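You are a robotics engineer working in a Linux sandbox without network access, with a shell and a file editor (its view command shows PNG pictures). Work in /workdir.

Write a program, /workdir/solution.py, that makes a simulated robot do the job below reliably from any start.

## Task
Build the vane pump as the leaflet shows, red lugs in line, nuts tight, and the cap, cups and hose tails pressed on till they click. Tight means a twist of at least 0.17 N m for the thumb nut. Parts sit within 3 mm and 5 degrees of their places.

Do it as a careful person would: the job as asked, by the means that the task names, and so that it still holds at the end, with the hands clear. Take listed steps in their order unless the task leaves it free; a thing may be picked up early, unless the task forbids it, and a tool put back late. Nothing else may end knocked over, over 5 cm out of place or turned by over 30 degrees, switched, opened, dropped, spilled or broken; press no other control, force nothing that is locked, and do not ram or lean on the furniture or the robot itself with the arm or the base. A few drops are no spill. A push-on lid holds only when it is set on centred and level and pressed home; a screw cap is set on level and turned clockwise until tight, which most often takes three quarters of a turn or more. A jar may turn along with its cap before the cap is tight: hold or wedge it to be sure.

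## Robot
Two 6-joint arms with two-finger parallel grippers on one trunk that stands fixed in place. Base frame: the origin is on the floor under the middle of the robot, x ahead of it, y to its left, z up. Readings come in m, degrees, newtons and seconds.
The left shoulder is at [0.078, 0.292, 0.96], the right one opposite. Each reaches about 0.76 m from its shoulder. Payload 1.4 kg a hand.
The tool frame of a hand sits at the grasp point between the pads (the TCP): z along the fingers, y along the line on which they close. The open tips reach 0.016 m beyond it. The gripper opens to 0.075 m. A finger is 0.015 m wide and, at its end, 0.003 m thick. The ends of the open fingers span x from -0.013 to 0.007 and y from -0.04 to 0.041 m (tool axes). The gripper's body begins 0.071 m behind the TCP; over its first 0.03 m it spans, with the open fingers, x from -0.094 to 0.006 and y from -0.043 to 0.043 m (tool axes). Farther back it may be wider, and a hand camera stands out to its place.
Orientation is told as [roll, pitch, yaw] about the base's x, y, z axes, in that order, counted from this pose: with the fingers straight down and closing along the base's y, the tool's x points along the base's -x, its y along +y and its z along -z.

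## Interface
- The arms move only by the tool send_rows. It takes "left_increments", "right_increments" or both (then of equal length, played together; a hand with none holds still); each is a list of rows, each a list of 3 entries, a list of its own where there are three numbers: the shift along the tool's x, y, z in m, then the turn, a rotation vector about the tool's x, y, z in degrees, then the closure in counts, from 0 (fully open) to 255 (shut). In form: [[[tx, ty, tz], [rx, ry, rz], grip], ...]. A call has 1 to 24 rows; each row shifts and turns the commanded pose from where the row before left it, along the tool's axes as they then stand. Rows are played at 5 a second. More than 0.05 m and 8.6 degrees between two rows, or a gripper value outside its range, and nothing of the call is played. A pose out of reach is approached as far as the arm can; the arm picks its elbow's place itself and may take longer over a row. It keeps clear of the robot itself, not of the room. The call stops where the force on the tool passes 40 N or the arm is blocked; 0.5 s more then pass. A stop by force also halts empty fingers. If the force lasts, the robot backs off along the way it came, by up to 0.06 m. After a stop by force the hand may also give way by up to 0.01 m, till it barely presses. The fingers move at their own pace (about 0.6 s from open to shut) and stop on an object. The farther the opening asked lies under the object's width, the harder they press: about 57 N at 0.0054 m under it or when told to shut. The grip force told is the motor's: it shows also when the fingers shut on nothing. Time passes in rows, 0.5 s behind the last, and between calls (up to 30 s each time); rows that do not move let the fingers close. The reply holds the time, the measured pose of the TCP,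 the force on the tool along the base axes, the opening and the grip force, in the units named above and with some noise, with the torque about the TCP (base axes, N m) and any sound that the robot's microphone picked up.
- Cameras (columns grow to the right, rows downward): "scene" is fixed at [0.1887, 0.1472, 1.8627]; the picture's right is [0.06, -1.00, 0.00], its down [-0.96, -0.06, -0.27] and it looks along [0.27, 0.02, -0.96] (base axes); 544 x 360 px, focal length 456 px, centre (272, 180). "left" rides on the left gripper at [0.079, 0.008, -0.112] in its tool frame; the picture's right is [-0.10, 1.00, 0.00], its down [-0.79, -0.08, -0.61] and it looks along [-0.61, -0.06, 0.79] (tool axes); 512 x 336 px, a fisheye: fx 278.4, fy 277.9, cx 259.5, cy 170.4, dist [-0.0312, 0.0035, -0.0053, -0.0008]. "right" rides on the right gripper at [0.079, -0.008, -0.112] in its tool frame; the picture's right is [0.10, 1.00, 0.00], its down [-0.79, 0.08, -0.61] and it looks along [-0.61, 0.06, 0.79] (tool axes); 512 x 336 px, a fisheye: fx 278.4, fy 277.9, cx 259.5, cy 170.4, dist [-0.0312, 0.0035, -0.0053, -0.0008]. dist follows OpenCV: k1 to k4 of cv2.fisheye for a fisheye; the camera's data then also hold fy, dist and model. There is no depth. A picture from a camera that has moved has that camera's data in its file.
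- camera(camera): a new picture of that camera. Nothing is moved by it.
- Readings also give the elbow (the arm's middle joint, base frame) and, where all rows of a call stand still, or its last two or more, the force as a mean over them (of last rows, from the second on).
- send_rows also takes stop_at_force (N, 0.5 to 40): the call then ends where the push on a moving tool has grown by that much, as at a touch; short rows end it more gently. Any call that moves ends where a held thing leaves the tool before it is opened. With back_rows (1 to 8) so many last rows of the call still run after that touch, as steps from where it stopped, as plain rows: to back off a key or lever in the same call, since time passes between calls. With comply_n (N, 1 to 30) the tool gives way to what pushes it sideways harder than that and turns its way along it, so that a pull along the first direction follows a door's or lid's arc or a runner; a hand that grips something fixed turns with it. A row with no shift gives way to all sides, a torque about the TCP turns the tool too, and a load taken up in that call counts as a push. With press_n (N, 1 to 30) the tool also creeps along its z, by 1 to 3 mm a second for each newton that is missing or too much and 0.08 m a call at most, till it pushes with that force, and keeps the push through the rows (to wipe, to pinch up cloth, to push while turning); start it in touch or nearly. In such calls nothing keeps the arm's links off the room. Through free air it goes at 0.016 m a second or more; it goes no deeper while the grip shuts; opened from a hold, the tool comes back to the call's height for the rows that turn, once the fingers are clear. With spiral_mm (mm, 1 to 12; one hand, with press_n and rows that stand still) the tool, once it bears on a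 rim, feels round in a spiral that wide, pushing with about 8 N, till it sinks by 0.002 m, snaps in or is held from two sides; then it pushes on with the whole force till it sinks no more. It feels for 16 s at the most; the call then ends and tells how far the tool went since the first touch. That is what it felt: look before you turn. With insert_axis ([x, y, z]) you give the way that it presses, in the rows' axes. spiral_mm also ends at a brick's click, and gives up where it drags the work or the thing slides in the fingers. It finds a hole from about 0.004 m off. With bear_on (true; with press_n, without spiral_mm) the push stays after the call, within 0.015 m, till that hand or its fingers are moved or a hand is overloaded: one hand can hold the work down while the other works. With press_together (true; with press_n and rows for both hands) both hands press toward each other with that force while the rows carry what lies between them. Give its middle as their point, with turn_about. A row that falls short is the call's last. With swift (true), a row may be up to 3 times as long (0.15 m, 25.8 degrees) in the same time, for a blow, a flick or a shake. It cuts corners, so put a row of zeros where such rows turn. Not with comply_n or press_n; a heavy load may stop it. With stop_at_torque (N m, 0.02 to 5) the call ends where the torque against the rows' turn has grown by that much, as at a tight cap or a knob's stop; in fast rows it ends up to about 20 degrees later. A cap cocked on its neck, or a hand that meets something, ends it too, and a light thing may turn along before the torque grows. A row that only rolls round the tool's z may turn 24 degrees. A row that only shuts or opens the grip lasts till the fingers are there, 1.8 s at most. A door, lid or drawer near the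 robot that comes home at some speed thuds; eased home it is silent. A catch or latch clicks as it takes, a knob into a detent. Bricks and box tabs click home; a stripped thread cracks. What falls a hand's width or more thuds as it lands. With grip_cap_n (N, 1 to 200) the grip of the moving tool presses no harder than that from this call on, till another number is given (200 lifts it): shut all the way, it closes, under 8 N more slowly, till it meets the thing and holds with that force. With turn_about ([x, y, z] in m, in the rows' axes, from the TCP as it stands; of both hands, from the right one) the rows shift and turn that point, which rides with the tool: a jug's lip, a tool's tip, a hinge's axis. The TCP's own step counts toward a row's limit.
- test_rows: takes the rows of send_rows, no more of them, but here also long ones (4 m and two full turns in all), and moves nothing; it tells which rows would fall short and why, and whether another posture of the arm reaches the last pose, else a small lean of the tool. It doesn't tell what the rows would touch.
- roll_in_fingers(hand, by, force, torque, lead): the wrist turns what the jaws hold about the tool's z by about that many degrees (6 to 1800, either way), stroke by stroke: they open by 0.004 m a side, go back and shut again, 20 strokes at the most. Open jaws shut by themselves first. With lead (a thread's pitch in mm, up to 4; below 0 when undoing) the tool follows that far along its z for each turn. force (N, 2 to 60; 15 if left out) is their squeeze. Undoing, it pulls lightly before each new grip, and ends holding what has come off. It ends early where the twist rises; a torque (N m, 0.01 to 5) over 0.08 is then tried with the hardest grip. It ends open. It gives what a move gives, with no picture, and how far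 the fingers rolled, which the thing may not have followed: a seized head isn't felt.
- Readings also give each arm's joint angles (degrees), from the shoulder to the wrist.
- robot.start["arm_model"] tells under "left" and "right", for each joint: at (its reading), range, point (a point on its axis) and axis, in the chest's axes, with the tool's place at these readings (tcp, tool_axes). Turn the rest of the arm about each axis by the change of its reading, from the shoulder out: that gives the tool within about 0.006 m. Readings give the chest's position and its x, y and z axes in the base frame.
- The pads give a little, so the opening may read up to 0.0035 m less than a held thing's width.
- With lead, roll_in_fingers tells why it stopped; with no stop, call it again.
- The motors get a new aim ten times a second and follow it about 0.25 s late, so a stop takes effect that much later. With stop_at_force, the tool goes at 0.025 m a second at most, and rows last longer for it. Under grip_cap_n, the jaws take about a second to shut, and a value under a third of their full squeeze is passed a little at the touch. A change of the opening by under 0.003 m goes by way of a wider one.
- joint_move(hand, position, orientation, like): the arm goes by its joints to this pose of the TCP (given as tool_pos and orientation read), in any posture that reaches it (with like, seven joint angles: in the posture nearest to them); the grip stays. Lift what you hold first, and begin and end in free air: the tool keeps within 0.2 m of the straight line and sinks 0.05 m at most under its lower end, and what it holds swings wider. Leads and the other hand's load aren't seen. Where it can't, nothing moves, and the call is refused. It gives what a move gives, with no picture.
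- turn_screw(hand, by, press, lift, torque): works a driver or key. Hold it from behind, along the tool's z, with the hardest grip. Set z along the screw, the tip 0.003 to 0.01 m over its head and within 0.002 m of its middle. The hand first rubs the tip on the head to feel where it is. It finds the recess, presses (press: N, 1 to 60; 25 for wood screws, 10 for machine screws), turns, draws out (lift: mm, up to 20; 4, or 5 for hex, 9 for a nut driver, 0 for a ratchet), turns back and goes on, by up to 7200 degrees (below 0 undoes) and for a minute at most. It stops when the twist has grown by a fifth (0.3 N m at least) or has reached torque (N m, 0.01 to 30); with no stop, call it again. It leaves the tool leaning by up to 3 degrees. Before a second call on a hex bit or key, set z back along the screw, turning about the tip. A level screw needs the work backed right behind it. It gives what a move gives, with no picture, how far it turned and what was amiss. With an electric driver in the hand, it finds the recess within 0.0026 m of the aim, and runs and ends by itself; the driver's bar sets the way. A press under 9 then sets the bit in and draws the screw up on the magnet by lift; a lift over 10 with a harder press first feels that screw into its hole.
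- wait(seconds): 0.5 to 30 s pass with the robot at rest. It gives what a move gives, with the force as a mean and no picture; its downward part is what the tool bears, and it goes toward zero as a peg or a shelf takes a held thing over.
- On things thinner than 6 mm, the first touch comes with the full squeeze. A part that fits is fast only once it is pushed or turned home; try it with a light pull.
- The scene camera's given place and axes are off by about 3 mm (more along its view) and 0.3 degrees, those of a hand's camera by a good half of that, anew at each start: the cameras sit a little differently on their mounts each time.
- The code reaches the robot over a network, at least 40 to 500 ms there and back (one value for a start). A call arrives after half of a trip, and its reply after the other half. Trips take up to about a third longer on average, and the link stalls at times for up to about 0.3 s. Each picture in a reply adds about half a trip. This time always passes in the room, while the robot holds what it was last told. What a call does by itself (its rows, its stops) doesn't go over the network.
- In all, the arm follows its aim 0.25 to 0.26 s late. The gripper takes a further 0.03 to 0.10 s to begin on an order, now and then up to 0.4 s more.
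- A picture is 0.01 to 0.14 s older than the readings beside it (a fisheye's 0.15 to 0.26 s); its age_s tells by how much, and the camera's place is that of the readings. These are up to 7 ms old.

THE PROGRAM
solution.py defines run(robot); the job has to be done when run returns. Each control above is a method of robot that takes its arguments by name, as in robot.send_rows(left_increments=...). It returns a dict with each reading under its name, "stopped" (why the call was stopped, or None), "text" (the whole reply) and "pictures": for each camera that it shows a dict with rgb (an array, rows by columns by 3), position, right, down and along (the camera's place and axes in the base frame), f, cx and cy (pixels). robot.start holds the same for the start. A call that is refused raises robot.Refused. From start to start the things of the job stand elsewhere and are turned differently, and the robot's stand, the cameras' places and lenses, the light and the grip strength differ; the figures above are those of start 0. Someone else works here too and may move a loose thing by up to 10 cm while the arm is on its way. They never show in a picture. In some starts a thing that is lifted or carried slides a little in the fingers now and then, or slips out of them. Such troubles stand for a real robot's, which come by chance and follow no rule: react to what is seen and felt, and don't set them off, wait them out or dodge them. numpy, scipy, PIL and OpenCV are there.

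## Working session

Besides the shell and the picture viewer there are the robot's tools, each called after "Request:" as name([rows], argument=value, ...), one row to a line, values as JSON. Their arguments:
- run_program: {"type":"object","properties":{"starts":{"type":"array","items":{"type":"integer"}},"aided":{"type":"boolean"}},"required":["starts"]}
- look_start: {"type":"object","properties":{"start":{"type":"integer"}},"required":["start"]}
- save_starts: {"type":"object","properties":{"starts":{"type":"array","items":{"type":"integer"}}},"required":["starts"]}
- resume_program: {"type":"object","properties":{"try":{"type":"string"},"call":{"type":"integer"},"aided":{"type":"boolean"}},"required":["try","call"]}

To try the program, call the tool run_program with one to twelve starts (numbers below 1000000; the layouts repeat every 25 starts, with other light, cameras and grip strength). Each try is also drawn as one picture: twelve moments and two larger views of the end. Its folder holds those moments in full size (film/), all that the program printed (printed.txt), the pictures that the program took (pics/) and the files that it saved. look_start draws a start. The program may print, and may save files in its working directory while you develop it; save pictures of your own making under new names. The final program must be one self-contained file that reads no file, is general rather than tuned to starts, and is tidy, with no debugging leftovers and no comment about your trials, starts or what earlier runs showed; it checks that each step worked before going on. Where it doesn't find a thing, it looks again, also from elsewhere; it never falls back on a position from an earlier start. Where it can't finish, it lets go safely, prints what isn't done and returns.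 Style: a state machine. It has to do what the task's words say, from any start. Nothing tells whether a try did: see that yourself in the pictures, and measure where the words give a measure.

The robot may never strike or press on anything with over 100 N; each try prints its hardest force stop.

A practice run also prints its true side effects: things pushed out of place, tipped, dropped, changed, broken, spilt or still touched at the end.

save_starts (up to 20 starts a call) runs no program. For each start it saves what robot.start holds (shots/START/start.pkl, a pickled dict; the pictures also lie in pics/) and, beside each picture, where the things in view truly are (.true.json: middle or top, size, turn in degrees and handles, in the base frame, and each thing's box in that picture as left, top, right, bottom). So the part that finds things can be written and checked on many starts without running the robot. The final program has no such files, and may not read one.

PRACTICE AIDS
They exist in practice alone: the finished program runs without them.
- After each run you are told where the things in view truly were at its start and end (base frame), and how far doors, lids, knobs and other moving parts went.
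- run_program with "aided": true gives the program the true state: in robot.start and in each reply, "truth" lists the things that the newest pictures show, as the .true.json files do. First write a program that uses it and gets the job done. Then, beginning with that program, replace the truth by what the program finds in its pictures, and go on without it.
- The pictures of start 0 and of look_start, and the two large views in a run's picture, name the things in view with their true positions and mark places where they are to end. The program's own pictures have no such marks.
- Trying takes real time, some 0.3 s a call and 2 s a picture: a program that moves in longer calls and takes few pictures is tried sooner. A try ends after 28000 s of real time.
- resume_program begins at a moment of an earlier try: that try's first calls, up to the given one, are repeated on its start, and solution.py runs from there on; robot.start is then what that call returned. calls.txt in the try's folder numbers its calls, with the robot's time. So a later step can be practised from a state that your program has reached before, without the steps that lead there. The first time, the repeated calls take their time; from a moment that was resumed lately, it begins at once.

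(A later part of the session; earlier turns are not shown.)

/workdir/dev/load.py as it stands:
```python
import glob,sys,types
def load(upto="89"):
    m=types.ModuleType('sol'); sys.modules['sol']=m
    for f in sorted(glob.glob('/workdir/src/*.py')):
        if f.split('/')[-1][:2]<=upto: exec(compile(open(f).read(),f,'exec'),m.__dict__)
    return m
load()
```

Request:
run_program(starts=[110,111,112,113,114,115,117,118,120,122,124,141])

```text
start 110: the program ran to its end; ended at 1725 s after 737 calls; force stops 0; side effects: none; picture: runs/054_start110/film.png
truly, at the start (base frame, m): slotted rotor middle [0.262, 0.308, 0.755], turned -132.0 degrees; cylinder ring middle [0.534, 0.325, 0.755], turned -98.0 degrees; end plate middle [0.539, 0.486, 0.75], turned -34.0 degrees; carbon vane middle [0.394, 0.514, 0.763], turned -13.0 degrees; carbon vane middle [0.386, 0.483, 0.763], turned -13.0 degrees; carbon vane middle [0.379, 0.451, 0.763], turned -13.0 degrees; carbon vane middle [0.372, 0.42, 0.763], turned -13.0 degrees; dowel pin middle [0.225, 0.014, 0.754], turned 138.0 degrees; ball bearing middle [0.409, 0.332, 0.744], turned 178.0 degrees; felt filter middle [0.57, 0.015, 0.753], turned -25.0 degrees; felt filter middle [0.564, -0.062, 0.753], turned 85.0 degrees; thumb nut middle [0.483, -0.054, 0.752], turned 150.0 degrees; thumb nut middle [0.342, 0.084, 0.752], turned -41.0 degrees; thumb nut middle [0.277, -0.193, 0.752], turned 175.0 degrees; blue hose tail middle [0.571, -0.142, 0.761], turned 64.0 degrees; red hose tail middle [0.425, -0.309, 0.761], turned -8.0 degrees
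truly, at the end (base frame, m): cylinder ring middle [0.447, 0.095, 0.807], turned -90.0 degrees; end plate middle [0.448, 0.095, 0.832], turned -90.0 degrees; thumb nut middle [0.43, 0.131, 0.842], turned 159.0 degrees; thumb nut middle [0.492, 0.095, 0.842], turned -45.0 degrees; thumb nut middle [0.43, 0.059, 0.842], turned 175.0 degrees; blue hose tail middle [0.413, 0.183, 0.768], turned 51.0 degrees; red hose tail middle [0.413, 0.007, 0.768], turned 23.0 degrees; bearing cap middle [0.447, 0.095, 0.848], turned 22.0 degrees; filter cup middle [0.465, 0.007, 0.785], turned -128.0 degrees; filter cup middle [0.465, 0.183, 0.785], turned -100.0 degrees; vane rack middle [0.382, 0.466, 0.748], turned -103.0 degrees; parts board middle [0.367, -0.16, 0.753], turned -90.0 degrees; knurled nut middle [0.412, 0.595, 0.75], turned -90.0 degrees; guide roller middle [0.482, 0.595, 0.76], turned -90.0 degrees; spacer collar middle [0.347, 0.66, 0.747], turned -44.0 degrees; spacer collar middle [0.412, 0.66, 0.747], turned 25.0 degrees
fitted 20 calls 737 real 3067

start 111: the program ran to its end; ended at 1540 s after 745 calls; force stops 0; side effects: none; picture: runs/054_start111/film.png
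truly, at the start (base frame, m): slotted rotor middle [0.256, 0.422, 0.755], turned -79.0 degrees; cylinder ring middle [0.452, 0.308, 0.755], turned -86.0 degrees; end plate middle [0.489, 0.494, 0.75], turned 107.0 degrees; carbon vane middle [0.357, 0.441, 0.763], turned -17.0 degrees; carbon vane middle [0.348, 0.41, 0.763], turned -17.0 degrees; carbon vane middle [0.338, 0.38, 0.763], turned -17.0 degrees; carbon vane middle [0.329, 0.349, 0.763], turned -17.0 degrees; dowel pin middle [0.312, 0.085, 0.754], turned -81.0 degrees; dowel pin middle [0.223, -0.071, 0.754], turned -8.0 degrees; ball bearing middle [0.59, -0.249, 0.744], turned 24.0 degrees; felt filter middle [0.272, -0.063, 0.753], turned 79.0 degrees; felt filter middle [0.6, 0.065, 0.753], turned 25.0 degrees; thumb nut middle [0.323, 0.013, 0.752], turned -62.0 degrees; thumb nut middle [0.483, -0.111, 0.752], turned -64.0 degrees; thumb nut middle [0.61, -0.154, 0.752], turned -53.0 degrees; blue hose tail middle [0.328, 0.141, 0.761], turned -82.0 degrees
truly, at the end (base frame, m): cylinder ring middle [0.447, 0.095, 0.807], turned -90.0 degrees; end plate middle [0.447, 0.095, 0.832], turned -90.0 degrees; thumb nut middle [0.492, 0.095, 0.842], turned -15.0 degrees; thumb nut middle [0.43, 0.131, 0.842], turned -51.0 degrees; thumb nut middle [0.43, 0.059, 0.842], turned -15.0 degrees; blue hose tail middle [0.413, 0.183, 0.768], turned 24.0 degrees; red hose tail middle [0.413, 0.007, 0.768], turned 147.0 degrees; bearing cap middle [0.447, 0.095, 0.848], turned 49.0 degrees; filter cup middle [0.465, 0.183, 0.785], turned 39.0 degrees; filter cup middle [0.465, 0.007, 0.785], turned -158.0 degrees; vane rack middle [0.344, 0.395, 0.748], turned -107.0 degrees; parts board middle [0.367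, -0.16, 0.753], turned -90.0 degrees; knurled nut middle [0.347, 0.595, 0.75], turned -90.0 degrees; knurled nut middle [0.412, 0.595, 0.75], turned -90.0 degrees; spacer collar middle [0.347, 0.66, 0.747], turned -44.0 degrees; guide roller middle [0.482, 0.595, 0.76], turned -90.0 degrees
fitted 20 calls 745 real 2731

start 112: the program ran to its end; ended at 1547 s after 737 calls; force stops 0; side effects: none; picture: runs/054_start112/film.png
truly, at the start (base frame, m): slotted rotor middle [0.365, 0.248, 0.755], turned 78.0 degrees; cylinder ring middle [0.566, 0.304, 0.755], turned 159.0 degrees; end plate middle [0.572, 0.489, 0.75], turned -169.0 degrees; carbon vane middle [0.384, 0.472, 0.763], turned 6.0 degrees; carbon vane middle [0.388, 0.44, 0.763], turned 6.0 degrees; carbon vane middle [0.391, 0.408, 0.763], turned 6.0 degrees; carbon vane middle [0.394, 0.376, 0.763], turned 6.0 degrees; dowel pin middle [0.525, -0.2, 0.754], turned -108.0 degrees; ball bearing middle [0.756, -0.19, 0.744], turned 9.0 degrees; felt filter middle [0.33, -0.215, 0.753], turned 169.0 degrees; felt filter middle [0.62, -0.198, 0.753], turned -54.0 degrees; thumb nut middle [0.367, 0.095, 0.752], turned 8.0 degrees; thumb nut middle [0.551, -0.267, 0.752], turned -11.0 degrees; thumb nut middle [0.33, 0.053, 0.752], turned 80.0 degrees; blue hose tail middle [0.662, -0.267, 0.761], turned 80.0 degrees; red hose tail middle [0.499, -0.144, 0.761], turned -6.0 degrees
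truly, at the end (base frame, m): cylinder ring middle [0.497, 0.095, 0.807], turned -90.0 degrees; end plate middle [0.497, 0.095, 0.832], turned -90.0 degrees; felt filter middle [0.514, 0.007, 0.785], turned -41.0 degrees; thumb nut middle [0.48, 0.131, 0.842], turned 17.0 degrees; thumb nut middle [0.48, 0.059, 0.842], turned 28.0 degrees; thumb nut middle [0.542, 0.095, 0.842], turned 99.0 degrees; blue hose tail middle [0.463, 0.183, 0.768], turned 95.0 degrees; red hose tail middle [0.463, 0.007, 0.768], turned 5.0 degrees; bearing cap middle [0.496, 0.095, 0.848], turned 12.0 degrees; filter cup middle [0.515, 0.183, 0.785], turned -101.0 degrees; filter cup middle [0.515, 0.007, 0.785], turned -117.0 degrees; vane rack middle [0.39, 0.425, 0.748], turned -84.0 degrees; knurled nut middle [0.397, 0.595, 0.75], turned -90.0 degrees; parts board middle [0.417, -0.16, 0.753], turned -90.0 degrees; knurled nut middle [0.462, 0.595, 0.75], turned -90.0 degrees; spacer collar middle [0.397, 0.66, 0.747], turned -44.0 degrees
fitted 20 calls 737 real 2772

start 113: the program ran to its end; ended at 1667 s after 817 calls; force stops 0; side effects: none; picture: runs/054_start113/film.png
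truly, at the start (base frame, m): slotted rotor middle [0.302, 0.059, 0.755], turned 153.0 degrees; cylinder ring middle [0.475, 0.305, 0.755], turned -120.0 degrees; end plate middle [0.532, 0.451, 0.75], turned 94.0 degrees; carbon vane middle [0.271, 0.423, 0.763], turned -16.0 degrees; carbon vane middle [0.262, 0.392, 0.763], turned -16.0 degrees; carbon vane middle [0.254, 0.361, 0.763], turned -16.0 degrees; carbon vane middle [0.245, 0.33, 0.763], turned -16.0 degrees; dowel pin middle [0.341, -0.284, 0.754], turned -24.0 degrees; dowel pin middle [0.518, -0.151, 0.754], turned -95.0 degrees; ball bearing middle [0.238, -0.048, 0.744], turned -126.0 degrees; felt filter middle [0.576, 0.011, 0.753], turned 91.0 degrees; felt filter middle [0.549, -0.074, 0.753], turned 180.0 degrees; thumb nut middle [0.325, 0.134, 0.752], turned 124.0 degrees; thumb nut middle [0.614, -0.249, 0.752], turned -164.0 degrees; thumb nut middle [0.331, -0.062, 0.769], turned 94.0 degrees; blue hose tail middle [0.231, -0.122, 0.761], turned 19.0 degrees
truly, at the end (base frame, m): cylinder ring middle [0.447, 0.095, 0.807], turned -90.0 degrees; end plate middle [0.448, 0.095, 0.832], turned -90.0 degrees; thumb nut middle [0.492, 0.095, 0.842], turned 153.0 degrees; thumb nut middle [0.43, 0.059, 0.842], turned -102.0 degrees; thumb nut middle [0.43, 0.131, 0.842], turned 111.0 degrees; blue hose tail middle [0.413, 0.183, 0.768], turned 78.0 degrees; red hose tail middle [0.413, 0.007, 0.768], turned 127.0 degrees; bearing cap middle [0.447, 0.095, 0.848], turned -25.0 degrees; filter cup middle [0.465, 0.007, 0.785], turned 62.0 degrees; filter cup middle [0.465, 0.183, 0.785], turned -22.0 degrees; vane rack middle [0.258, 0.377, 0.748], turned -106.0 degrees; parts board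 middle [0.372, -0.15, 0.753], turned -87.0 degrees; guide roller middle [0.482, 0.595, 0.76], turned -90.0 degrees; vane pump base middle [0.447, 0.095, 0.794], turned -90.0 degrees; guide roller middle [0.542, 0.595, 0.76], turned -90.0 degrees
fitted 20 calls 817 real 2861

start 114: the program ran to its end; ended at 1643 s after 805 calls; force stops 0; side effects: none; picture: runs/054_start114/film.png
truly, at the start (base frame, m): slotted rotor middle [0.619, 0.081, 0.755], turned -173.0 degrees; cylinder ring middle [0.53, 0.211, 0.755], turned -90.0 degrees; end plate middle [0.604, 0.345, 0.75], turned -20.0 degrees; carbon vane middle [0.358, 0.252, 0.763], turned 30.0 degrees; carbon vane middle [0.374, 0.225, 0.763], turned 30.0 degrees; carbon vane middle [0.391, 0.197, 0.763], turned 30.0 degrees; carbon vane middle [0.407, 0.17, 0.763], turned 30.0 degrees; dowel pin middle [0.523, -0.356, 0.758], turned 85.0 degrees; dowel pin middle [0.413, -0.148, 0.754], turned 39.0 degrees; ball bearing middle [0.344, 0.078, 0.744], turned 177.0 degrees; felt filter middle [0.613, -0.119, 0.753], turned 101.0 degrees; felt filter middle [0.607, -0.012, 0.753], turned -136.0 degrees; thumb nut middle [0.343, -0.065, 0.752], turned 67.0 degrees; thumb nut middle [0.545, -0.254, 0.769], turned -174.0 degrees; thumb nut middle [0.345, -0.386, 0.752], turned 30.0 degrees; blue hose tail middle [0.391, 0.034, 0.761], turned -88.0 degrees
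truly, at the end (base frame, m): cylinder ring middle [0.497, -0.005, 0.807], turned -90.0 degrees; end plate middle [0.497, -0.005, 0.832], turned -90.0 degrees; thumb nut middle [0.542, -0.005, 0.842], turned 44.0 degrees; thumb nut middle [0.48, 0.031, 0.842], turned -144.0 degrees; thumb nut middle [0.48, -0.041, 0.842], turned 104.0 degrees; blue hose tail middle [0.463, 0.083, 0.768], turned -93.0 degrees; red hose tail middle [0.463, -0.093, 0.768], turned -114.0 degrees; bearing cap middle [0.497, -0.005, 0.848], turned -61.0 degrees; filter cup middle [0.515, 0.083, 0.785], turned 107.0 degrees; filter cup middle [0.515, -0.093, 0.785], turned -43.0 degrees; knurled nut middle [0.397, 0.495, 0.75], turned -90.0 degrees; vane rack middle [0.38, 0.215, 0.748], turned -60.0 degrees; knurled nut middle [0.462, 0.495, 0.75], turned -90.0 degrees; parts board middle [0.522, -0.282, 0.753], turned -107.0 degrees; guide roller middle [0.532, 0.495, 0.76], turned -90.0 degrees; guide roller middle [0.592, 0.495, 0.76], turned -90.0 degrees
fitted 20 calls 805 real 2920

start 115: the program ran to its end; ended at 2059 s after 849 calls; force stops 0; side effects: none; picture: runs/054_start115/film.png
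truly, at the start (base frame, m): slotted rotor middle [0.666, 0.287, 0.755], turned -81.0 degrees; cylinder ring middle [0.296, 0.011, 0.755], turned -24.0 degrees; end plate middle [0.499, 0.163, 0.75], turned -63.0 degrees; carbon vane middle [0.342, 0.216, 0.763], turned -23.0 degrees; carbon vane middle [0.329, 0.187, 0.763], turned -23.0 degrees; carbon vane middle [0.317, 0.157, 0.763], turned -23.0 degrees; carbon vane middle [0.305, 0.128, 0.763], turned -23.0 degrees; dowel pin middle [0.567, -0.262, 0.754], turned -86.0 degrees; dowel pin middle [0.258, -0.088, 0.754], turned -8.0 degrees; ball bearing middle [0.249, -0.339, 0.744], turned -80.0 degrees; felt filter middle [0.529, -0.35, 0.753], turned 25.0 degrees; felt filter middle [0.518, -0.464, 0.753], turned -55.0 degrees; thumb nut middle [0.581, -0.142, 0.752], turned 65.0 degrees; thumb nut middle [0.601, -0.383, 0.752], turned -139.0 degrees; thumb nut middle [0.445, -0.213, 0.752], turned 102.0 degrees; blue hose tail middle [0.241, -0.276, 0.761], turned 57.0 degrees
truly, at the end (base frame, m): cylinder ring middle [0.447, -0.055, 0.807], turned -90.0 degrees; end plate middle [0.447, -0.054, 0.832], turned -90.0 degrees; thumb nut middle [0.43, -0.019, 0.842], turned 81.0 degrees; thumb nut middle [0.43, -0.091, 0.842], turned -92.0 degrees; thumb nut middle [0.492, -0.055, 0.842], turned 93.0 degrees; blue hose tail middle [0.413, 0.033, 0.768], turned 47.0 degrees; red hose tail middle [0.413, -0.143, 0.768], turned -24.0 degrees; bearing cap middle [0.447, -0.054, 0.848], turned 46.0 degrees; filter cup middle [0.465, -0.143, 0.785], turned -130.0 degrees; filter cup middle [0.465, 0.033, 0.785], turned 75.0 degrees; knurled nut middle [0.347, 0.445, 0.75], turned -90.0 degrees; parts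 board middle [0.367, -0.31, 0.753], turned -90.0 degrees; knurled nut middle [0.412, 0.445, 0.75], turned -90.0 degrees; spacer collar middle [0.347, 0.51, 0.747], turned -44.0 degrees; spacer collar middle [0.412, 0.51, 0.747], turned 25.0 degrees; vane rack middle [0.323, 0.173, 0.748], turned -113.0 degrees
fitted 20 calls 849 real 3295

start 117: the program ran to its end; ended at 1650 s after 757 calls; force stops 0; side effects: none; picture: runs/054_start117/film.png
truly, at the start (base frame, m): slotted rotor middle [0.41, 0.178, 0.755], turned 55.0 degrees; cylinder ring middle [0.538, 0.201, 0.755], turned -113.0 degrees; end plate middle [0.66, 0.392, 0.75], turned -90.0 degrees; carbon vane middle [0.416, 0.404, 0.763], turned 31.0 degrees; carbon vane middle [0.432, 0.377, 0.763], turned 31.0 degrees; carbon vane middle [0.448, 0.349, 0.763], turned 31.0 degrees; carbon vane middle [0.464, 0.321, 0.763], turned 31.0 degrees; dowel pin middle [0.404, 0.033, 0.754], turned 42.0 degrees; dowel pin middle [0.344, 0.074, 0.754], turned -128.0 degrees; ball bearing middle [0.586, -0.207, 0.744], turned 20.0 degrees; felt filter middle [0.636, -0.181, 0.753], turned -157.0 degrees; felt filter middle [0.322, -0.146, 0.753], turned 42.0 degrees; thumb nut middle [0.325, -0.054, 0.752], turned 44.0 degrees; thumb nut middle [0.632, -0.396, 0.752], turned 112.0 degrees; thumb nut middle [0.373, -0.385, 0.752], turned 24.0 degrees; blue hose tail middle [0.519, -0.193, 0.761], turned 172.0 degrees
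truly, at the end (base frame, m): cylinder ring middle [0.497, -0.004, 0.807], turned -90.0 degrees; end plate middle [0.497, -0.004, 0.832], turned -90.0 degrees; thumb nut middle [0.542, -0.005, 0.842], turned 65.0 degrees; thumb nut middle [0.48, 0.031, 0.842], turned 133.0 degrees; thumb nut middle [0.48, -0.041, 0.842], turned 177.0 degrees; blue hose tail middle [0.463, 0.083, 0.768], turned 142.0 degrees; red hose tail middle [0.463, -0.093, 0.768], turned -42.0 degrees; bearing cap middle [0.497, -0.004, 0.848], turned 66.0 degrees; filter cup middle [0.515, -0.093, 0.785], turned -158.0 degrees; filter cup middle [0.515, 0.083, 0.785], turned 20.0 degrees; vane rack middle [0.438, 0.365, 0.748], turned -60.0 degrees; knurled nut middle [0.397, 0.495, 0.75], turned -90.0 degrees; parts board middle [0.417, -0.26, 0.753], turned -90.0 degrees; knurled nut middle [0.462, 0.495, 0.75], turned -90.0 degrees; spacer collar middle [0.397, 0.56, 0.747], turned -44.0 degrees; spacer collar middle [0.462, 0.56, 0.747], turned 25.0 degrees
fitted 20 calls 757 real 2920

start 118: the program ran to its end; ended at 1487 s after 708 calls; force stops 0; side effects: none; picture: runs/054_start118/film.png
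truly, at the start (base frame, m): slotted rotor middle [0.273, 0.117, 0.755], turned -138.0 degrees; cylinder ring middle [0.482, 0.154, 0.755], turned -79.0 degrees; end plate middle [0.547, 0.295, 0.75], turned 70.0 degrees; carbon vane middle [0.437, 0.362, 0.763], turned -21.0 degrees; carbon vane middle [0.426, 0.332, 0.763], turned -21.0 degrees; carbon vane middle [0.414, 0.302, 0.763], turned -21.0 degrees; carbon vane middle [0.403, 0.273, 0.763], turned -21.0 degrees; dowel pin middle [0.247, -0.127, 0.754], turned -65.0 degrees; dowel pin middle [0.256, -0.198, 0.754], turned 133.0 degrees; ball bearing middle [0.629, -0.364, 0.744], turned 1.0 degrees; felt filter middle [0.621, -0.05, 0.753], turned 140.0 degrees; felt filter middle [0.604, -0.098, 0.753], turned -22.0 degrees; thumb nut middle [0.254, -0.384, 0.752], turned -12.0 degrees; thumb nut middle [0.394, -0.405, 0.769], turned -66.0 degrees; thumb nut middle [0.596, -0.458, 0.752], turned -22.0 degrees; blue hose tail middle [0.472, -0.486, 0.761], turned -6.0 degrees
truly, at the end (base frame, m): cylinder ring middle [0.447, -0.054, 0.807], turned -90.0 degrees; end plate middle [0.447, -0.055, 0.832], turned -90.0 degrees; felt filter middle [0.464, -0.143, 0.785], turned 174.0 degrees; felt filter middle [0.464, 0.033, 0.785], turned -45.0 degrees; thumb nut middle [0.43, -0.019, 0.842], turned 84.0 degrees; thumb nut middle [0.492, -0.055, 0.842], turned -15.0 degrees; thumb nut middle [0.43, -0.091, 0.842], turned 30.0 degrees; blue hose tail middle [0.413, 0.033, 0.768], turned 100.0 degrees; red hose tail middle [0.413, -0.143, 0.768], turned 173.0 degrees; bearing cap middle [0.447, -0.055, 0.848], turned -175.0 degrees; filter cup middle [0.465, -0.143, 0.785], turned -20.0 degrees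; filter cup middle [0.465, 0.033, 0.785], turned 160.0 degrees; knurled nut middle [0.347, 0.445, 0.75], turned -90.0 degrees; parts board middle [0.367, -0.31, 0.753], turned -90.0 degrees; knurled nut middle [0.412, 0.445, 0.75], turned -90.0 degrees; vane rack middle [0.421, 0.318, 0.748], turned -110.0 degrees
fitted 20 calls 708 real 2589

start 120: the program ran to its end; ended at 2003 s after 929 calls; force stops 0; side effects: none; picture: runs/054_start120/film.png
truly, at the start (base frame, m): slotted rotor middle [0.431, 0.186, 0.755], turned -7.0 degrees; cylinder ring middle [0.543, 0.207, 0.755], turned -90.0 degrees; end plate middle [0.577, 0.399, 0.75], turned 180.0 degrees; carbon vane middle [0.3, 0.327, 0.763], turned 27.0 degrees; carbon vane middle [0.315, 0.299, 0.763], turned 27.0 degrees; carbon vane middle [0.329, 0.27, 0.763], turned 27.0 degrees; carbon vane middle [0.344, 0.242, 0.763], turned 27.0 degrees; dowel pin middle [0.538, -0.241, 0.754], turned -80.0 degrees; dowel pin middle [0.278, -0.314, 0.754], turned -105.0 degrees; ball bearing middle [0.32, -0.028, 0.744], turned 12.0 degrees; felt filter middle [0.651, -0.152, 0.753], turned 162.0 degrees; felt filter middle [0.351, 0.025, 0.753], turned -24.0 degrees; thumb nut middle [0.53, -0.197, 0.752], turned -54.0 degrees; thumb nut middle [0.432, -0.227, 0.769], turned 24.0 degrees; thumb nut middle [0.293, -0.148, 0.752], turned -117.0 degrees; blue hose tail middle [0.657, -0.071, 0.761], turned 95.0 degrees
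truly, at the end (base frame, m): cylinder ring middle [0.497, -0.005, 0.807], turned -90.0 degrees; end plate middle [0.497, -0.004, 0.832], turned -90.0 degrees; thumb nut middle [0.48, -0.041, 0.842], turned -92.0 degrees; thumb nut middle [0.542, -0.005, 0.842], turned 26.0 degrees; thumb nut middle [0.48, 0.031, 0.842], turned -133.0 degrees; blue hose tail middle [0.463, 0.083, 0.768], turned 50.0 degrees; red hose tail middle [0.463, -0.093, 0.768], turned -107.0 degrees; bearing cap middle [0.497, -0.004, 0.848], turned 93.0 degrees; filter cup middle [0.515, -0.093, 0.785], turned -138.0 degrees; filter cup middle [0.515, 0.083, 0.785], turned -110.0 degrees; vane rack middle [0.322, 0.285, 0.748], turned -63.0 degrees; parts board middle [0.409, -0.287, 0.753], turned -100.0 degrees; knurled nut middle [0.397, 0.495, 0.75], turned -90.0 degrees; knurled nut middle [0.462, 0.495, 0.75], turned -90.0 degrees; spacer collar middle [0.397, 0.56, 0.747], turned -44.0 degrees; spacer collar middle [0.462, 0.56, 0.747], turned 25.0 degrees
fitted 20 calls 929 real 3262

start 122: the program ran to its end; ended at 1887 s after 768 calls; force stops 0; side effects: none; picture: runs/054_start122/film.png
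truly, at the start (base frame, m): slotted rotor middle [0.417, 0.218, 0.755], turned -109.0 degrees; cylinder ring middle [0.576, 0.307, 0.755], turned -89.0 degrees; end plate middle [0.668, 0.485, 0.75], turned -29.0 degrees; carbon vane middle [0.472, 0.486, 0.763], turned -24.0 degrees; carbon vane middle [0.459, 0.456, 0.763], turned -24.0 degrees; carbon vane middle [0.445, 0.427, 0.763], turned -24.0 degrees; carbon vane middle [0.432, 0.398, 0.763], turned -24.0 degrees; ball bearing middle [0.349, 0.023, 0.744], turned -103.0 degrees; felt filter middle [0.696, 0.086, 0.753], turned -85.0 degrees; felt filter middle [0.705, -0.279, 0.753], turned 173.0 degrees; thumb nut middle [0.678, 0.019, 0.752], turned -132.0 degrees; thumb nut middle [0.46, -0.293, 0.752], turned -65.0 degrees; thumb nut middle [0.395, -0.051, 0.752], turned 95.0 degrees; blue hose tail middle [0.358, 0.071, 0.761], turned 123.0 degrees; red hose tail middle [0.427, 0.021, 0.761], turned 145.0 degrees; bearing cap middle [0.358, -0.126, 0.757], turned -128.0 degrees
truly, at the end (base frame, m): cylinder ring middle [0.547, 0.095, 0.807], turned -90.0 degrees; end plate middle [0.547, 0.095, 0.832], turned -90.0 degrees; thumb nut middle [0.53, 0.059, 0.842], turned -131.0 degrees; thumb nut middle [0.53, 0.131, 0.842], turned -30.0 degrees; thumb nut middle [0.592, 0.095, 0.842], turned 118.0 degrees; blue hose tail middle [0.513, 0.183, 0.768], turned 138.0 degrees; red hose tail middle [0.513, 0.007, 0.768], turned 129.0 degrees; bearing cap middle [0.546, 0.095, 0.848], turned -115.0 degrees; filter cup middle [0.565, 0.007, 0.785], turned 75.0 degrees; filter cup middle [0.565, 0.183, 0.785], turned -62.0 degrees; vane rack middle [0.453, 0.444, 0.748], turned -114.0 degrees;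 knurled nut middle [0.447, 0.595, 0.75], turned -90.0 degrees; parts board middle [0.467, -0.16, 0.753], turned -90.0 degrees; knurled nut middle [0.512, 0.595, 0.75], turned -90.0 degrees; spacer collar middle [0.447, 0.66, 0.747], turned -44.0 degrees
fitted 20 calls 768 real 3265

start 124: the program ran to its end; ended at 1745 s after 810 calls; force stops 0; side effects: none; picture: runs/054_start124/film.png
truly, at the start (base frame, m): slotted rotor middle [0.344, 0.262, 0.755], turned 12.0 degrees; cylinder ring middle [0.449, 0.346, 0.755], turned 175.0 degrees; end plate middle [0.462, 0.485, 0.75], turned 109.0 degrees; carbon vane middle [0.274, 0.351, 0.763], turned -5.0 degrees; carbon vane middle [0.272, 0.319, 0.763], turned -5.0 degrees; carbon vane middle [0.269, 0.287, 0.763], turned -5.0 degrees; carbon vane middle [0.266, 0.255, 0.763], turned -5.0 degrees; dowel pin middle [0.302, 0.138, 0.754], turned -31.0 degrees; dowel pin middle [0.477, -0.101, 0.754], turned 84.0 degrees; ball bearing middle [0.265, -0.027, 0.744], turned -145.0 degrees; felt filter middle [0.24, -0.162, 0.753], turned -31.0 degrees; felt filter middle [0.685, -0.139, 0.753], turned 112.0 degrees; thumb nut middle [0.64, -0.144, 0.752], turned -165.0 degrees; thumb nut middle [0.32, 0.002, 0.752], turned 123.0 degrees; thumb nut middle [0.595, -0.308, 0.752], turned 10.0 degrees; blue hose tail middle [0.574, 0.07, 0.761], turned 112.0 degrees
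truly, at the end (base frame, m): cylinder ring middle [0.447, 0.095, 0.807], turned -90.0 degrees; end plate middle [0.447, 0.095, 0.832], turned -90.0 degrees; thumb nut middle [0.43, 0.059, 0.842], turned -129.0 degrees; thumb nut middle [0.492, 0.095, 0.842], turned 142.0 degrees; thumb nut middle [0.43, 0.131, 0.842], turned 56.0 degrees; blue hose tail middle [0.413, 0.183, 0.768], turned 144.0 degrees; red hose tail middle [0.413, 0.007, 0.768], turned 141.0 degrees; bearing cap middle [0.446, 0.095, 0.848], turned -98.0 degrees; filter cup middle [0.465, 0.007, 0.785], turned -98.0 degrees; filter cup middle [0.465, 0.183, 0.785], turned -92.0 degrees; vane rack middle [0.27, 0.303, 0.748], turned -95.0 degrees; parts board middle [0.367, -0.16, 0.753], turned -90.0 degrees; knurled nut middle [0.347, 0.595, 0.75], turned -90.0 degrees; knurled nut middle [0.412, 0.595, 0.75], turned -90.0 degrees; guide roller middle [0.482, 0.595, 0.76], turned -90.0 degrees; vane pump base middle [0.447, 0.095, 0.794], turned -90.0 degrees
fitted 20 calls 810 real 3046

start 141: the program ran to its end; ended at 1975 s after 879 calls; force stops 0; side effects: none; picture: runs/054_start141/film.png
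truly, at the start (base frame, m): slotted rotor middle [0.418, 0.093, 0.755], turned 154.0 degrees; cylinder ring middle [0.588, 0.167, 0.755], turned -9.0 degrees; end plate middle [0.577, 0.32, 0.75], turned 25.0 degrees; carbon vane middle [0.353, 0.279, 0.763], turned 16.0 degrees; carbon vane middle [0.362, 0.248, 0.763], turned 16.0 degrees; carbon vane middle [0.371, 0.217, 0.763], turned 16.0 degrees; carbon vane middle [0.379, 0.186, 0.763], turned 16.0 degrees; dowel pin middle [0.562, -0.215, 0.754], turned -157.0 degrees; ball bearing middle [0.677, -0.396, 0.744], turned -91.0 degrees; felt filter middle [0.342, -0.374, 0.753], turned 165.0 degrees; felt filter middle [0.778, -0.426, 0.753], turned -128.0 degrees; thumb nut middle [0.387, -0.292, 0.752], turned -78.0 degrees; thumb nut middle [0.401, -0.053, 0.752], turned 120.0 degrees; thumb nut middle [0.425, -0.243, 0.769], turned -112.0 degrees; blue hose tail middle [0.423, -0.131, 0.761], turned -59.0 degrees; red hose tail middle [0.58, -0.26, 0.761], turned -87.0 degrees
truly, at the end (base frame, m): cylinder ring middle [0.547, -0.054, 0.807], turned -90.0 degrees; end plate middle [0.547, -0.055, 0.832], turned -90.0 degrees; thumb nut middle [0.592, -0.055, 0.842], turned -57.0 degrees; thumb nut middle [0.53, -0.019, 0.842], turned 81.0 degrees; thumb nut middle [0.53, -0.091, 0.842], turned -78.0 degrees; blue hose tail middle [0.513, 0.033, 0.768], turned -28.0 degrees; red hose tail middle [0.513, -0.143, 0.768], turned -56.0 degrees; bearing cap middle [0.547, -0.055, 0.848], turned -160.0 degrees; filter cup middle [0.565, 0.033, 0.785], turned 120.0 degrees; filter cup middle [0.565, -0.143, 0.785], turned -52.0 degrees; vane rack middle [0.366, 0.235, 0.748], turned -74.0 degrees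; knurled nut middle [0.447, 0.445, 0.75], turned -90.0 degrees; parts board middle [0.46, -0.327, 0.753], turned -90.0 degrees; knurled nut middle [0.512, 0.445, 0.75], turned -90.0 degrees; spacer collar middle [0.512, 0.51, 0.747], turned 25.0 degrees; guide roller middle [0.582, 0.445, 0.76], turned -90.0 degrees
fitted 20 calls 879 real 3281
```

```bash
cd /workdir; for d in runs/054_start*; do echo "== $d"; grep -E "interrupted|Not done|Not seen|!!|BAD|Traceback" $d/log.txt | cut -c1-200; grep -h ">>" $d/log.txt | sort | uniq -c | tr '\n' ';' | cut -c1-500; echo; grep -c "leant" $d/trace.txt; done
```

```text
== runs/054_start110
   check None None True False False BAD
   !! ['stopped in row 6 (left hand): the torque grew by the amount asked; the commanded pose is now the measured one']
   !! ['stopped in row 7 (left hand): the torque grew by the amount asked; the commanded pose is now the measured one']
   !! ['stopped in row 7 (left hand): the torque grew by the amount asked; the commanded pose is now the measured one']
   check -0.2472692269074317 None True False False BAD
      5    >> heard: snap;

0
== runs/054_start111
   !! ['stopped in row 7 (left hand): the torque grew by the amount asked; the commanded pose is now the measured one']
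   !! ['stopped in row 8 (left hand): the torque grew by the amount asked; the commanded pose is now the measured one']
   !! ['stopped in row 6 (left hand): the torque grew by the amount asked; the commanded pose is now the measured one']
   check -0.13296569803622482 None True False False BAD
      5    >> heard: snap;

0
== runs/054_start112
   !! ['stopped in row 5 (left hand): the torque grew by the amount asked; the commanded pose is now the measured one']
   !! ['stopped in row 9 (left hand): the torque grew by the amount asked; the commanded pose is now the measured one']
   !! ['stopped in row 5 (left hand): the torque grew by the amount asked; the commanded pose is now the measured one']
   check 0.02976846438051961 None True False False BAD
      5    >> heard: snap;

0
== runs/054_start113
   !! ['stopped in row 7 (left hand): the torque grew by the amount asked; the commanded pose is now the measured one']
   !! ['stopped in row 8 (left hand): the torque grew by the amount asked; the commanded pose is now the measured one']
   !! ['stopped in row 7 (left hand): the torque grew by the amount asked; the commanded pose is now the measured one']
   check 0.029452351718473047 None True False False BAD
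      1    >> heard: pop;      6    >> heard: snap;

0
== runs/054_start114
   !! ['stopped in row 6 (right hand): the torque grew by the amount asked; the commanded pose is now the measured one']
   !! ['stopped in row 7 (right hand): the held thing left the tool; the commanded pose is now the measured one']
GRASP was interrupted: stopped in row 7 (right hand): the held thing left the tool; the commanded pose is now the measured one
   !! ['stopped in row 7 (left hand): the torque grew by the amount asked; the commanded pose is now the measured one']
   !! ['stopped in row 16 (right hand): the torque grew by the amount asked; the commanded pose is now the measured one']
   check 0.024969119734263856 None True False False BAD
   !! []
   check 1.1871511256053013 None True False False BAD
   check 1.1816432647526742 None True False False BAD
      5    >> heard: snap;

0
== runs/054_start115
   !! ['stopped in row 5 (right hand): the torque grew by the amount asked; the commanded pose is now the measured one']
   !! ['stopped in row 6 (right hand): the torque grew by the amount asked; the commanded pose is now the measured one']
   !! ['stopped in row 6 (right hand): the torque grew by the amount asked; the commanded pose is now the measured one']
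   check 0.3596481518055583 None True False False BAD
INSERT was interrupted: the part has left the fingers
   check -0.12231240790006037 None True False False BAD
      1    >> heard: pop;      6    >> heard: snap;

0
== runs/054_start117
   check None None True False False BAD
   !! ['stopped in row 4 (left hand): the torque grew by the amount asked; the commanded pose is now the measured one']
   !! ['stopped in row 6 (left hand): the torque grew by the amount asked; the commanded pose is now the measured one']
   !! ['stopped in row 13 (right hand): the torque grew by the amount asked; the commanded pose is now the measured one']
   check -0.02884426129623474 None True False False BAD
   check 1.2205160469680454 None True False False BAD
      5    >> heard: snap;

0
== runs/054_start118
   !! ['stopped in row 12 (right hand): the torque grew by the amount asked; the commanded pose is now the measured one']
   !! ['stopped in row 8 (right hand): the torque grew by the amount asked; the commanded pose is now the measured one']
   !! ['stopped in row 7 (right hand): the torque grew by the amount asked; the commanded pose is now the measured one']
   check 0.08236666402960946 None True False False BAD
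      5    >> heard: snap;

0
== runs/054_start120
   !! ['stopped in row 4 (right hand): the torque grew by the amount asked; the commanded pose is now the measured one']
   !! ['stopped in row 6 (left hand): the torque grew by the amount asked; the commanded pose is now the measured one']
   !! ['stopped in row 7 (right hand): the torque grew by the amount asked; the commanded pose is now the measured one']
   check 0.8383916856755658 None True False False BAD
   check 0.9697387817545478 None True False False BAD
   check None None True False False BAD
      1    >> heard: pop;      6    >> heard: snap;

0
== runs/054_start122
   !! ['stopped in row 7 (left hand): the torque grew by the amount asked; the commanded pose is now the measured one']
   !! ['stopped in row 9 (left hand): the torque grew by the amount asked; the commanded pose is now the measured one']
   !! ['stopped in row 9 (right hand): the torque grew by the amount asked; the commanded pose is now the measured one']
   check -0.11400165714614552 None True False False BAD
      5    >> heard: snap;

0
== runs/054_start124
   !! ['stopped in row 5 (left hand): the torque grew by the amount asked; the commanded pose is now the measured one']
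   !! ['stopped in row 6 (left hand): the torque grew by the amount asked; the commanded pose is now the measured one']
   !! ['stopped in row 6 (left hand): the torque grew by the amount asked; the commanded pose is now the measured one']
   check -0.28565545256831193 None True False False BAD
   check 1.124699312890498 None True False False BAD
   check 1.4817087867450285 None True False False BAD
      1    >> heard: pop;      6    >> heard: snap;

0
== runs/054_start141
   !! ['stopped in row 7 (right hand): the torque grew by the amount asked; the commanded pose is now the measured one']
   !! ['stopped in row 10 (left hand): the torque grew by the amount asked; the commanded pose is now the measured one']
   !! ['stopped in row 8 (right hand): the torque grew by the amount asked; the commanded pose is now the measured one']
   check -0.11792262075260851 None True False False BAD
   !! ['heard: snap', 'stops so far: 1', 'stopped in row 6 (right hand): the arm was blocked; the commanded pose is now the measured one']
PRESS was interrupted: stopped in row 6 (right hand): the arm was blocked; the commanded pose is now the measured one
   check 1.033471754681825 None True False False BAD
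      3    >> heard: pop;      8    >> heard: snap;

0
```

```bash
cd /workdir; for d in runs/054_start*; do echo -n "$d: "; grep "^# " $d/log.txt | awk '{print $2}' | sort | uniq -c | awk '{printf "%s:%s ",$2,$1}'; echo; done; cat runs/054_start110/printed.txt; cat dev/hv.py
```

```text
runs/054_start110: APPROACH:21 CARRY:21 CHECK:22 CHOOSE:22 FINISH:1 GRASP:20 INSERT:21 PRESS:5 PUSH:2 RELEASE:20 SCREW:3 SURVEY:1 
runs/054_start111: APPROACH:22 CARRY:24 CHECK:21 CHOOSE:23 FINISH:1 GRASP:20 INSERT:24 PRESS:5 PUSH:1 RELEASE:20 SCREW:3 SEARCH:1 SURVEY:1 
runs/054_start112: APPROACH:22 CARRY:20 CHECK:21 CHOOSE:23 FINISH:1 GRASP:21 INSERT:20 PRESS:5 PUSH:1 RELEASE:20 SCREW:3 SEARCH:1 SURVEY:1 
runs/054_start113: APPROACH:22 CARRY:29 CHECK:21 CHOOSE:23 FINISH:1 GRASP:22 INSERT:27 PRESS:5 PUSH:1 RELEASE:20 SCREW:3 SET_DOWN:2 SURVEY:1 
runs/054_start114: APPROACH:22 CARRY:23 CHECK:23 CHOOSE:23 FINISH:1 GRASP:22 INSERT:22 PRESS:5 PUSH:3 RECOVER:1 RELEASE:20 SCREW:3 SEARCH:1 SET_DOWN:1 SURVEY:1 
runs/054_start115: APPROACH:24 CARRY:28 CHECK:22 CHOOSE:25 FINISH:1 GRASP:23 INSERT:24 PRESS:5 PUSH:2 RECOVER:1 RELEASE:20 SCREW:3 SEARCH:1 SET_DOWN:4 SURVEY:1 
runs/054_start117: APPROACH:20 CARRY:21 CHECK:23 CHOOSE:21 FINISH:1 GRASP:20 INSERT:21 PRESS:5 PUSH:3 RELEASE:20 SCREW:3 SURVEY:1 
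runs/054_start118: APPROACH:20 CARRY:22 CHECK:21 CHOOSE:21 FINISH:1 GRASP:20 INSERT:22 PRESS:5 PUSH:1 RELEASE:20 SCREW:3 SURVEY:1 
runs/054_start120: APPROACH:26 CARRY:29 CHECK:23 CHOOSE:27 FINISH:1 GRASP:24 INSERT:25 PRESS:5 PUSH:3 RELEASE:20 SCREW:3 SEARCH:1 SET_DOWN:4 SURVEY:1 
runs/054_start122: APPROACH:22 CARRY:21 CHECK:21 CHOOSE:23 FINISH:1 GRASP:22 INSERT:20 PRESS:5 PUSH:1 RELEASE:20 SCREW:3 SET_DOWN:1 SURVEY:1 
runs/054_start124: APPROACH:24 CARRY:24 CHECK:23 CHOOSE:26 FINISH:1 GRASP:22 INSERT:21 PRESS:5 PUSH:3 RELEASE:20 SCREW:3 SEARCH:2 SET_DOWN:3 SURVEY:1 
runs/054_start141: APPROACH:22 CARRY:23 CHECK:22 CHOOSE:24 DRAW_NEAR:1 FINISH:1 GRASP:22 INSERT:21 PRESS:6 PUSH:2 RECOVER:1 RELEASE:20 SCREW:3 SEARCH:1 SET_DOWN:2 SURVEY:1 
fitted 20 calls 737 real 3067
"""python hv.py 051 7 : last check shot with so many fitted, cropped about the seat"""
import load; from sol import *
import pickle, glob, sys
run, ks = sys.argv[1], eval(sys.argv[2]); half=float(sys.argv[3]); size=int(sys.argv[4]); cols=int(sys.argv[5])
ims=[]
for d in sorted(glob.glob(f'/workdir/runs/{run}_*')):
    S=[pickle.load(open(f,'rb')) for f in sorted(glob.glob(d+'/s*.pkl'))]
    for k in ks:
        L=[s for s in S if s['fitted']==k and s['tag']=='check']
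        if not L: continue
        s=L[-1]; p=Picture.__new__(Picture); p.__dict__.update(s['pic']); rgb=cv2.imdecode(p.png,1)
        c=carry(s['pump'],[0,0,0.08]) if k<9 else carry(s['poses'][0],SEATS[k].kind.middle)
        u=p.project(c[None])[0]; r=int(half*278/math.dist(c,p.eye[:3,3])/1000)
        im=cv2.getRectSubPix(rgb,(2*r,2*r),(float(u[0]),float(u[1]))); im=cv2.resize(im,(size,size),interpolation=cv2.INTER_CUBIC); im=np.uint8(255*(im/255.)**0.6)
        cv2.putText(im,d.split('start')[-1]+' #%d'%k,(4,16),0,0.5,(255,255,0),1); ims.append(im)
ims+=[ims[0]*0]*(-len(ims)%cols)
cv2.imwrite('/workdir/v/a.png',np.vstack([np.hstack(ims[i:i+cols]) for i in range(0,len(ims),cols)])[...,::-1])
```

```bash
cd /workdir; for s in 113 115 120 124 141; do echo "=========== $s"; grep -n -E "^## |>> heard|^# (PRESS|PUSH|RELEASE|INSERT|RECOVER)|check |press |release " runs/054_start$s/log.txt | awk '/## 1[3-9]/{f=1} f' | cut -c1-150 | awk '{a[NR]=$0} /pop/{p[NR]=1} END{for(i=1;i<=NR;i++){s=0; for(j in p) if(i>=j-7 && i<=j+7) s=1; if(s || a[i]~/## /) print a[i]}}'; done
```

```text
=========== 113
558:## 13 bearing cap left [0.2 0.  0.2 0. ] [15. 59. 61. 38. 90. -1.] at [578.5 157.6 756.1] rest 0 
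593:## 14 felt filter left [2.3 1.4 0.9 0. ] [ 32.  69.  47.  36. 105.  27.] at [575.2   9.5 752.5] rest 0 
627:## 15 felt filter right [0.7 0.  0.6 0. ] [24. 62. 59. 39. 88. -2.] at [549.2 -75.4 752.2] rest 0 
672:## 16 filter cup left [1.3 0.4 0.9 0. ] [43. 61. 61. 26. 89. -3.] at [483.8 -94.4 760.4] rest 0 
708:## 17 filter cup right [1. 0. 1. 0.] [ -7.  24. 127.  10.  88.  -3.] at [ 400.9 -334.6  759.5] rest 0 
744:## 18 blue hose tail left [3.3 2.9 0.5 0. ] [ 67.  38. 105.   7.  78. -22.] at [ 231.1 -124.6  761.5] rest 0 
770:# PRESS t 1478.7 call 698 cpu 92 rss 204
771:   press 8 [-0.1  2.3  1.   0.   0.2  1.5] [1.9 2.2 2.2] False
772:   press 12 [ 1.9  3.  -1.4 -0.   0.   1.6] [1.4 2.7 5.8] False
773:   >> heard: snap
774:   press 16 [ 2.8  3.1 -2.9  0.2  0.4  1.8] [0.6 1.1 8.9] True
775:# RELEASE t 1486.3 call 702 cpu 92 rss 204
776:   release [-1.1  2.7 -0.2  1.   0.6  1.6] h 0.9
777:   >> heard: pop
778:   >> heard: snap
784:   check 0.1550934805653048 None True False True OK
786:## 19 red hose tail right [0.9 0.3 0.6 0. ] [ 11.   8. 150.   9.  76. -43.] at [ 287.2 -239.9  761.4] rest 0 
800:# INSERT t 1510.6 call 718 cpu 94 rss 204
811:# INSERT t 1526.8 call 728 cpu 95 rss 204
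817:# INSERT t 1535.4 call 731 cpu 95 rss 204
828:# INSERT t 1550.6 call 741 cpu 96 rss 204
846:## 19 red hose tail right [1.1 0.  1.1 0. ] [25. 47. 88. 26. 89. -1.] at [485.7 -95.3 761.5] rest 0 
=========== 115
561:## 13 bearing cap left [0.7 0.4 0.3 0. ] [30. 66. 51. 30. 90.  2.] at [584.7   8.2 757.4] rest 0 
596:## 14 felt filter right [0.7 0.  0.7 0. ] [-20.  51.  81.  29.  89.  -6.] at [ 518.3 -464.4  752.4] rest 0 
631:## 15 felt filter right [0.7 0.  0.6 0. ] [-6. 57. 68. 46. 89. -7.] at [ 528.9 -349.7  752.7] rest 0 
672:## 16 filter cup right [0.8 0.  0.7 0. ] [-14.  39. 102.  20.  90.  -0.] at [ 470.9 -407.   759.2] rest 0 
682:## 16 filter cup right [0.8 0.  0.7 0. ] [-12.  47.  87.  28.  91.   2.] at [ 520.4 -398.4  759.7] rest 0 
718:## 17 filter cup right [1. 0. 1. 0.] [ 3. 51. 77. 43. 90.  2.] at [ 510.1 -272.9  759.7] rest 0 
753:## 18 blue hose tail right [1.3 0.6 0.7 0. ] [ 11.   5. 154.  20.  80. -80.] at [ 241.6 -278.2  761.6] rest 0 
791:## 18 blue hose tail left [0.7 0.  0.6 0. ] [ 51.  31. 116.  11.  87.  -6.] at [309.4  -0.4 761.5] rest 0 
832:## 18 blue hose tail left [1.7 0.3 1.5 0. ] [ 14.  27. 127.  -6.  90.   1.] at [444.8 204.8 761.5] rest 0 
870:## 19 red hose tail right [0.7 0.3 0.5 0. ] [11. 51. 83. 17. 88. -4.] at [ 574.4 -196.2  761.8] rest 0 
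900:# PRESS t 2025.9 call 831 cpu 142 rss 205
901:   press 8 [-1.8  0.2  0.4 -0.2 -1.2 -1.6] [-0.1 -3.8  6.3] False
902:   press 12 [-1.   0.  -1.5 -0.1 -1.4 -1.9] [ 2.1 -2.   7.4] False
903:   press 16 [ 0.7  0.1 -2.  -0.3 -1.6 -1.8] [ 2.6 -1.9 13.8] False
904:   >> heard: snap
905:# RELEASE t 2034.8 call 835 cpu 142 rss 205
906:   release [-3.1 -0.1 -0.3  0.9 -2.1 -1.6] h 1.7
907:   >> heard: pop
913:   check -0.12231240790006037 None True False False BAD
914:# PUSH t 2040.0 call 839 cpu 143 rss 205
921:   >> heard: snap
928:   check 0.170883641610442 -0.1130369894818406 True False True OK
=========== 120
697:## 13 bearing cap right [1.7 0.8 0.9 0. ] [-8. 68. 51. 17. 94.  7.] at [ 696.2 -386.9  758.3] rest 0 
734:## 14 felt filter left [0.7 0.  0.6 0. ] [ 43.  34. 113.  13.  88.   4.] at [347.9  25.4 752.5] rest 0 
769:## 15 felt filter right [1.2 0.4 0.9 0. ] [14. 68. 48. 29. 89.  1.] at [ 650.3 -150.   754. ] rest 0 
803:   check -0.058040010737614445 None True False False OK
805:## 16 filter cup right [5.4 1.  4.4 0. ] [-10.  39. 113. -21.  93.   5.] at [ 562.6 -383.2  759.4] rest 0 
821:# INSERT t 1746.8 call 783 cpu 112 rss 198
831:   >> heard: snap
833:# PRESS t 1766.5 call 794 cpu 112 rss 198
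834:# RELEASE t 1767.6 call 795 cpu 112 rss 198
835:   release [-0.6 -2.1 -0.8 -0.  -0.1 -0.2] h 1.2
836:   >> heard: pop
842:   check 0.9697387817545478 None True False False BAD
843:# PUSH t 1774.9 call 800 cpu 113 rss 198
851:   >> heard: snap
858:   check 0.018320527785942176 0.002306413977803956 True False True OK
860:## 17 filter cup right [1.2 0.3 0.9 0. ] [ 4. 62. 60. 25. 98. 18.] at [ 645.5 -271.2  758.9] rest 0 
876:# INSERT t 1823.2 call 826 cpu 116 rss 198
886:# PRESS t 1841.7 call 836 cpu 116 rss 198
898:## 18 blue hose tail right [3.1 1.3 1.7 0. ] [20. 67. 54. 14. 83. -6.] at [655.  -68.9 761. ] rest 0 
964:## 19 red hose tail right [0.5 0.3 0.3 0. ] [11. 51. 81. 13. 87. -2.] at [ 595.2 -191.5  762.3] rest 0 
=========== 124
575:## 13 bearing cap left [0.2 0.1 0.1 0. ] [ 40.  33. 110.  27.  86. -18.] at [339.8  70.7 757.4] rest 0 
609:## 14 felt filter left [1.9 1.2 0.6 0. ] [ 68.  52.  78.  30.  82. -19.] at [ 239.4 -161.   752.9] rest 0 
641:## 15 felt filter right [2.2 0.8 1.3 0. ] [14. 70. 49. 18. 88.  2.] at [ 684.3 -140.7  752.4] rest 0 
677:## 16 filter cup right [ 5.  0. inf  0.] [-2. 40. 98. 31. 88.  2.] at [ 465.6 -302.5  760.2] rest 0 
697:## 16 filter cup left [1. 0. 1. 0.] [ 50.  35. 106.  28.  90.   6.] at [302.5  12.9 760.5] rest 0 
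732:## 17 filter cup right [0.9 0.  0.8 0. ] [ 0. 46. 88. 24. 89.  4.] at [ 537.4 -287.3  759.9] rest 0 
766:   check 0.10010756259470899 None True False True OK
774:## 18 blue hose tail left [2.  1.5 0.5 0. ] [ 20.  65.  52.  43.  65. -50.] at [572.6  70.3 763. ] rest 0 
788:# INSERT t 1636.5 call 746 cpu 133 rss 204
798:# PRESS t 1650.4 call 754 cpu 134 rss 204
799:   press 8 [ 0.1  1.8 -0.2  0.4 -0.7  1. ] [-0.8  2.3  4.2] False
800:   >> heard: snap
801:   press 12 [ 1.7  1.6 -1.5  0.2 -0.5  1. ] [-0.8  2.6  5.6] True
802:   >> heard: pop
803:# RELEASE t 1656.0 call 757 cpu 134 rss 204
804:   release [-1.1  1.3  0.5  0.8 -0.3  0.9] h 1.5
810:   check 1.124699312890498 None True False False BAD
811:# PUSH t 1660.3 call 761 cpu 134 rss 204
818:   >> heard: snap
825:   check 0.3157018456394489 -0.31953111771954035 True False True OK
827:## 19 red hose tail right [0.5 0.3 0.3 0. ] [18. 45. 93. 10. 90.  5.] at [ 544.5 -143.9  762.3] rest 0 
=========== 141
601:## 13 bearing cap right [3.5 1.7 1.8 0. ] [ 2. 71. 54.  6. 77. -9.] at [ 718.8 -241.9  757.7] rest 0 
616:# INSERT t 1505.8 call 619 cpu 86 rss 199
624:# PRESS t 1516.6 call 625 cpu 87 rss 199
625:   press 8 [ 0.7  0.1 -0.9  0.   0.   0.1] [ 0.8 -0.6  6.4] False
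626:   >> heard: snap
629:# RECOVER t 1522.1 call 628 cpu 87 rss 199
630:   >> heard: pop
633:# INSERT t 1527.1 call 631 cpu 87 rss 199
641:# PRESS t 1538.2 call 637 cpu 88 rss 199
642:   >> heard: snap
643:   press 8 [ 1.7  1.3 -2.5  0.1  0.5  0.3] [-3.8 -0.8  7.6] True
644:# RELEASE t 1541.7 call 639 cpu 88 rss 199
645:   release [ 2.8 -0.4 -0.2 -0.   0.3 -0.7] h 1.8
651:   check -0.015099093885306836 None True False True OK
653:## 14 felt filter right [4.3 1.7 2.5 0. ] [ -4.  18. 159. -35. 116.  30.] at [ 343.5 -372.1  752.6] rest 0 
700:## 15 felt filter right [3.9 1.7 2.2 0. ] [-12.  74.  49.   5.  90.   1.] at [ 719.5 -435.6  752.5] rest 0 
742:## 16 filter cup right [5.6 1.4 4.2 0. ] [ -6.  51.  94. -14.  94.   5.] at [ 622.7 -369.5  759.5] rest 0 
757:# INSERT t 1756.0 call 757 cpu 107 rss 199
769:# PRESS t 1777.8 call 769 cpu 108 rss 199
770:   >> heard: snap
771:   press 8 [ 0.6 -2.6 -1.1  0.2  0.6 -0.4] [4.5 4.1 6.1] True
772:# RELEASE t 1781.1 call 771 cpu 108 rss 199
773:   release [-0.3 -2.4  0.2  0.5  0.1  0. ] h 0.6
774:   >> heard: pop
780:   check 1.033471754681825 None True False False BAD
781:# PUSH t 1785.7 call 775 cpu 108 rss 199
790:   >> heard: snap
797:   check 0.14404503738563168 0.4909587258040693 True False True OK
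799:## 17 filter cup right [1.4 0.5 0.9 0. ] [-1. 68. 49. 35. 91.  2.] at [ 648.9 -307.7  759.7] rest 0 
813:# INSERT t 1832.5 call 799 cpu 111 rss 199
823:   >> heard: snap
835:## 18 blue hose tail left [1.1 0.8 0.3 0. ] [49. 58. 69. 24. 85. -5.] at [ 421.8 -128.   761.7] rest 0 
875:## 19 red hose tail right [0.7 0.3 0.5 0. ] [ 5. 51. 83. 18. 94.  7.] at [ 579.7 -258.   762. ] rest 0 
900:# PRESS t 1956.9 call 869 cpu 116 rss 199
901:   press 8 [-0.1  0.2  0.4  0.1  1.  -1.7] [-3.6 -4.2  7.2] False
902:   press 12 [ 1.2  0.1 -1.6  0.2  1.1 -2. ] [ 0.2 -3.2  9.1] False
903:   press 16 [ 2.8  0.2 -2.8  0.2  1.1 -1.7] [-1.2 -4.3 13.6] False
904:   >> heard: snap
905:# RELEASE t 1965.1 call 873 cpu 116 rss 199
906:   release [-1.1 -0.3  0.3  1.2  1.  -1.8] h 2.3
907:   >> heard: pop
908:   >> heard: snap
914:   check 0.21560802436648707 None True False True OK
```

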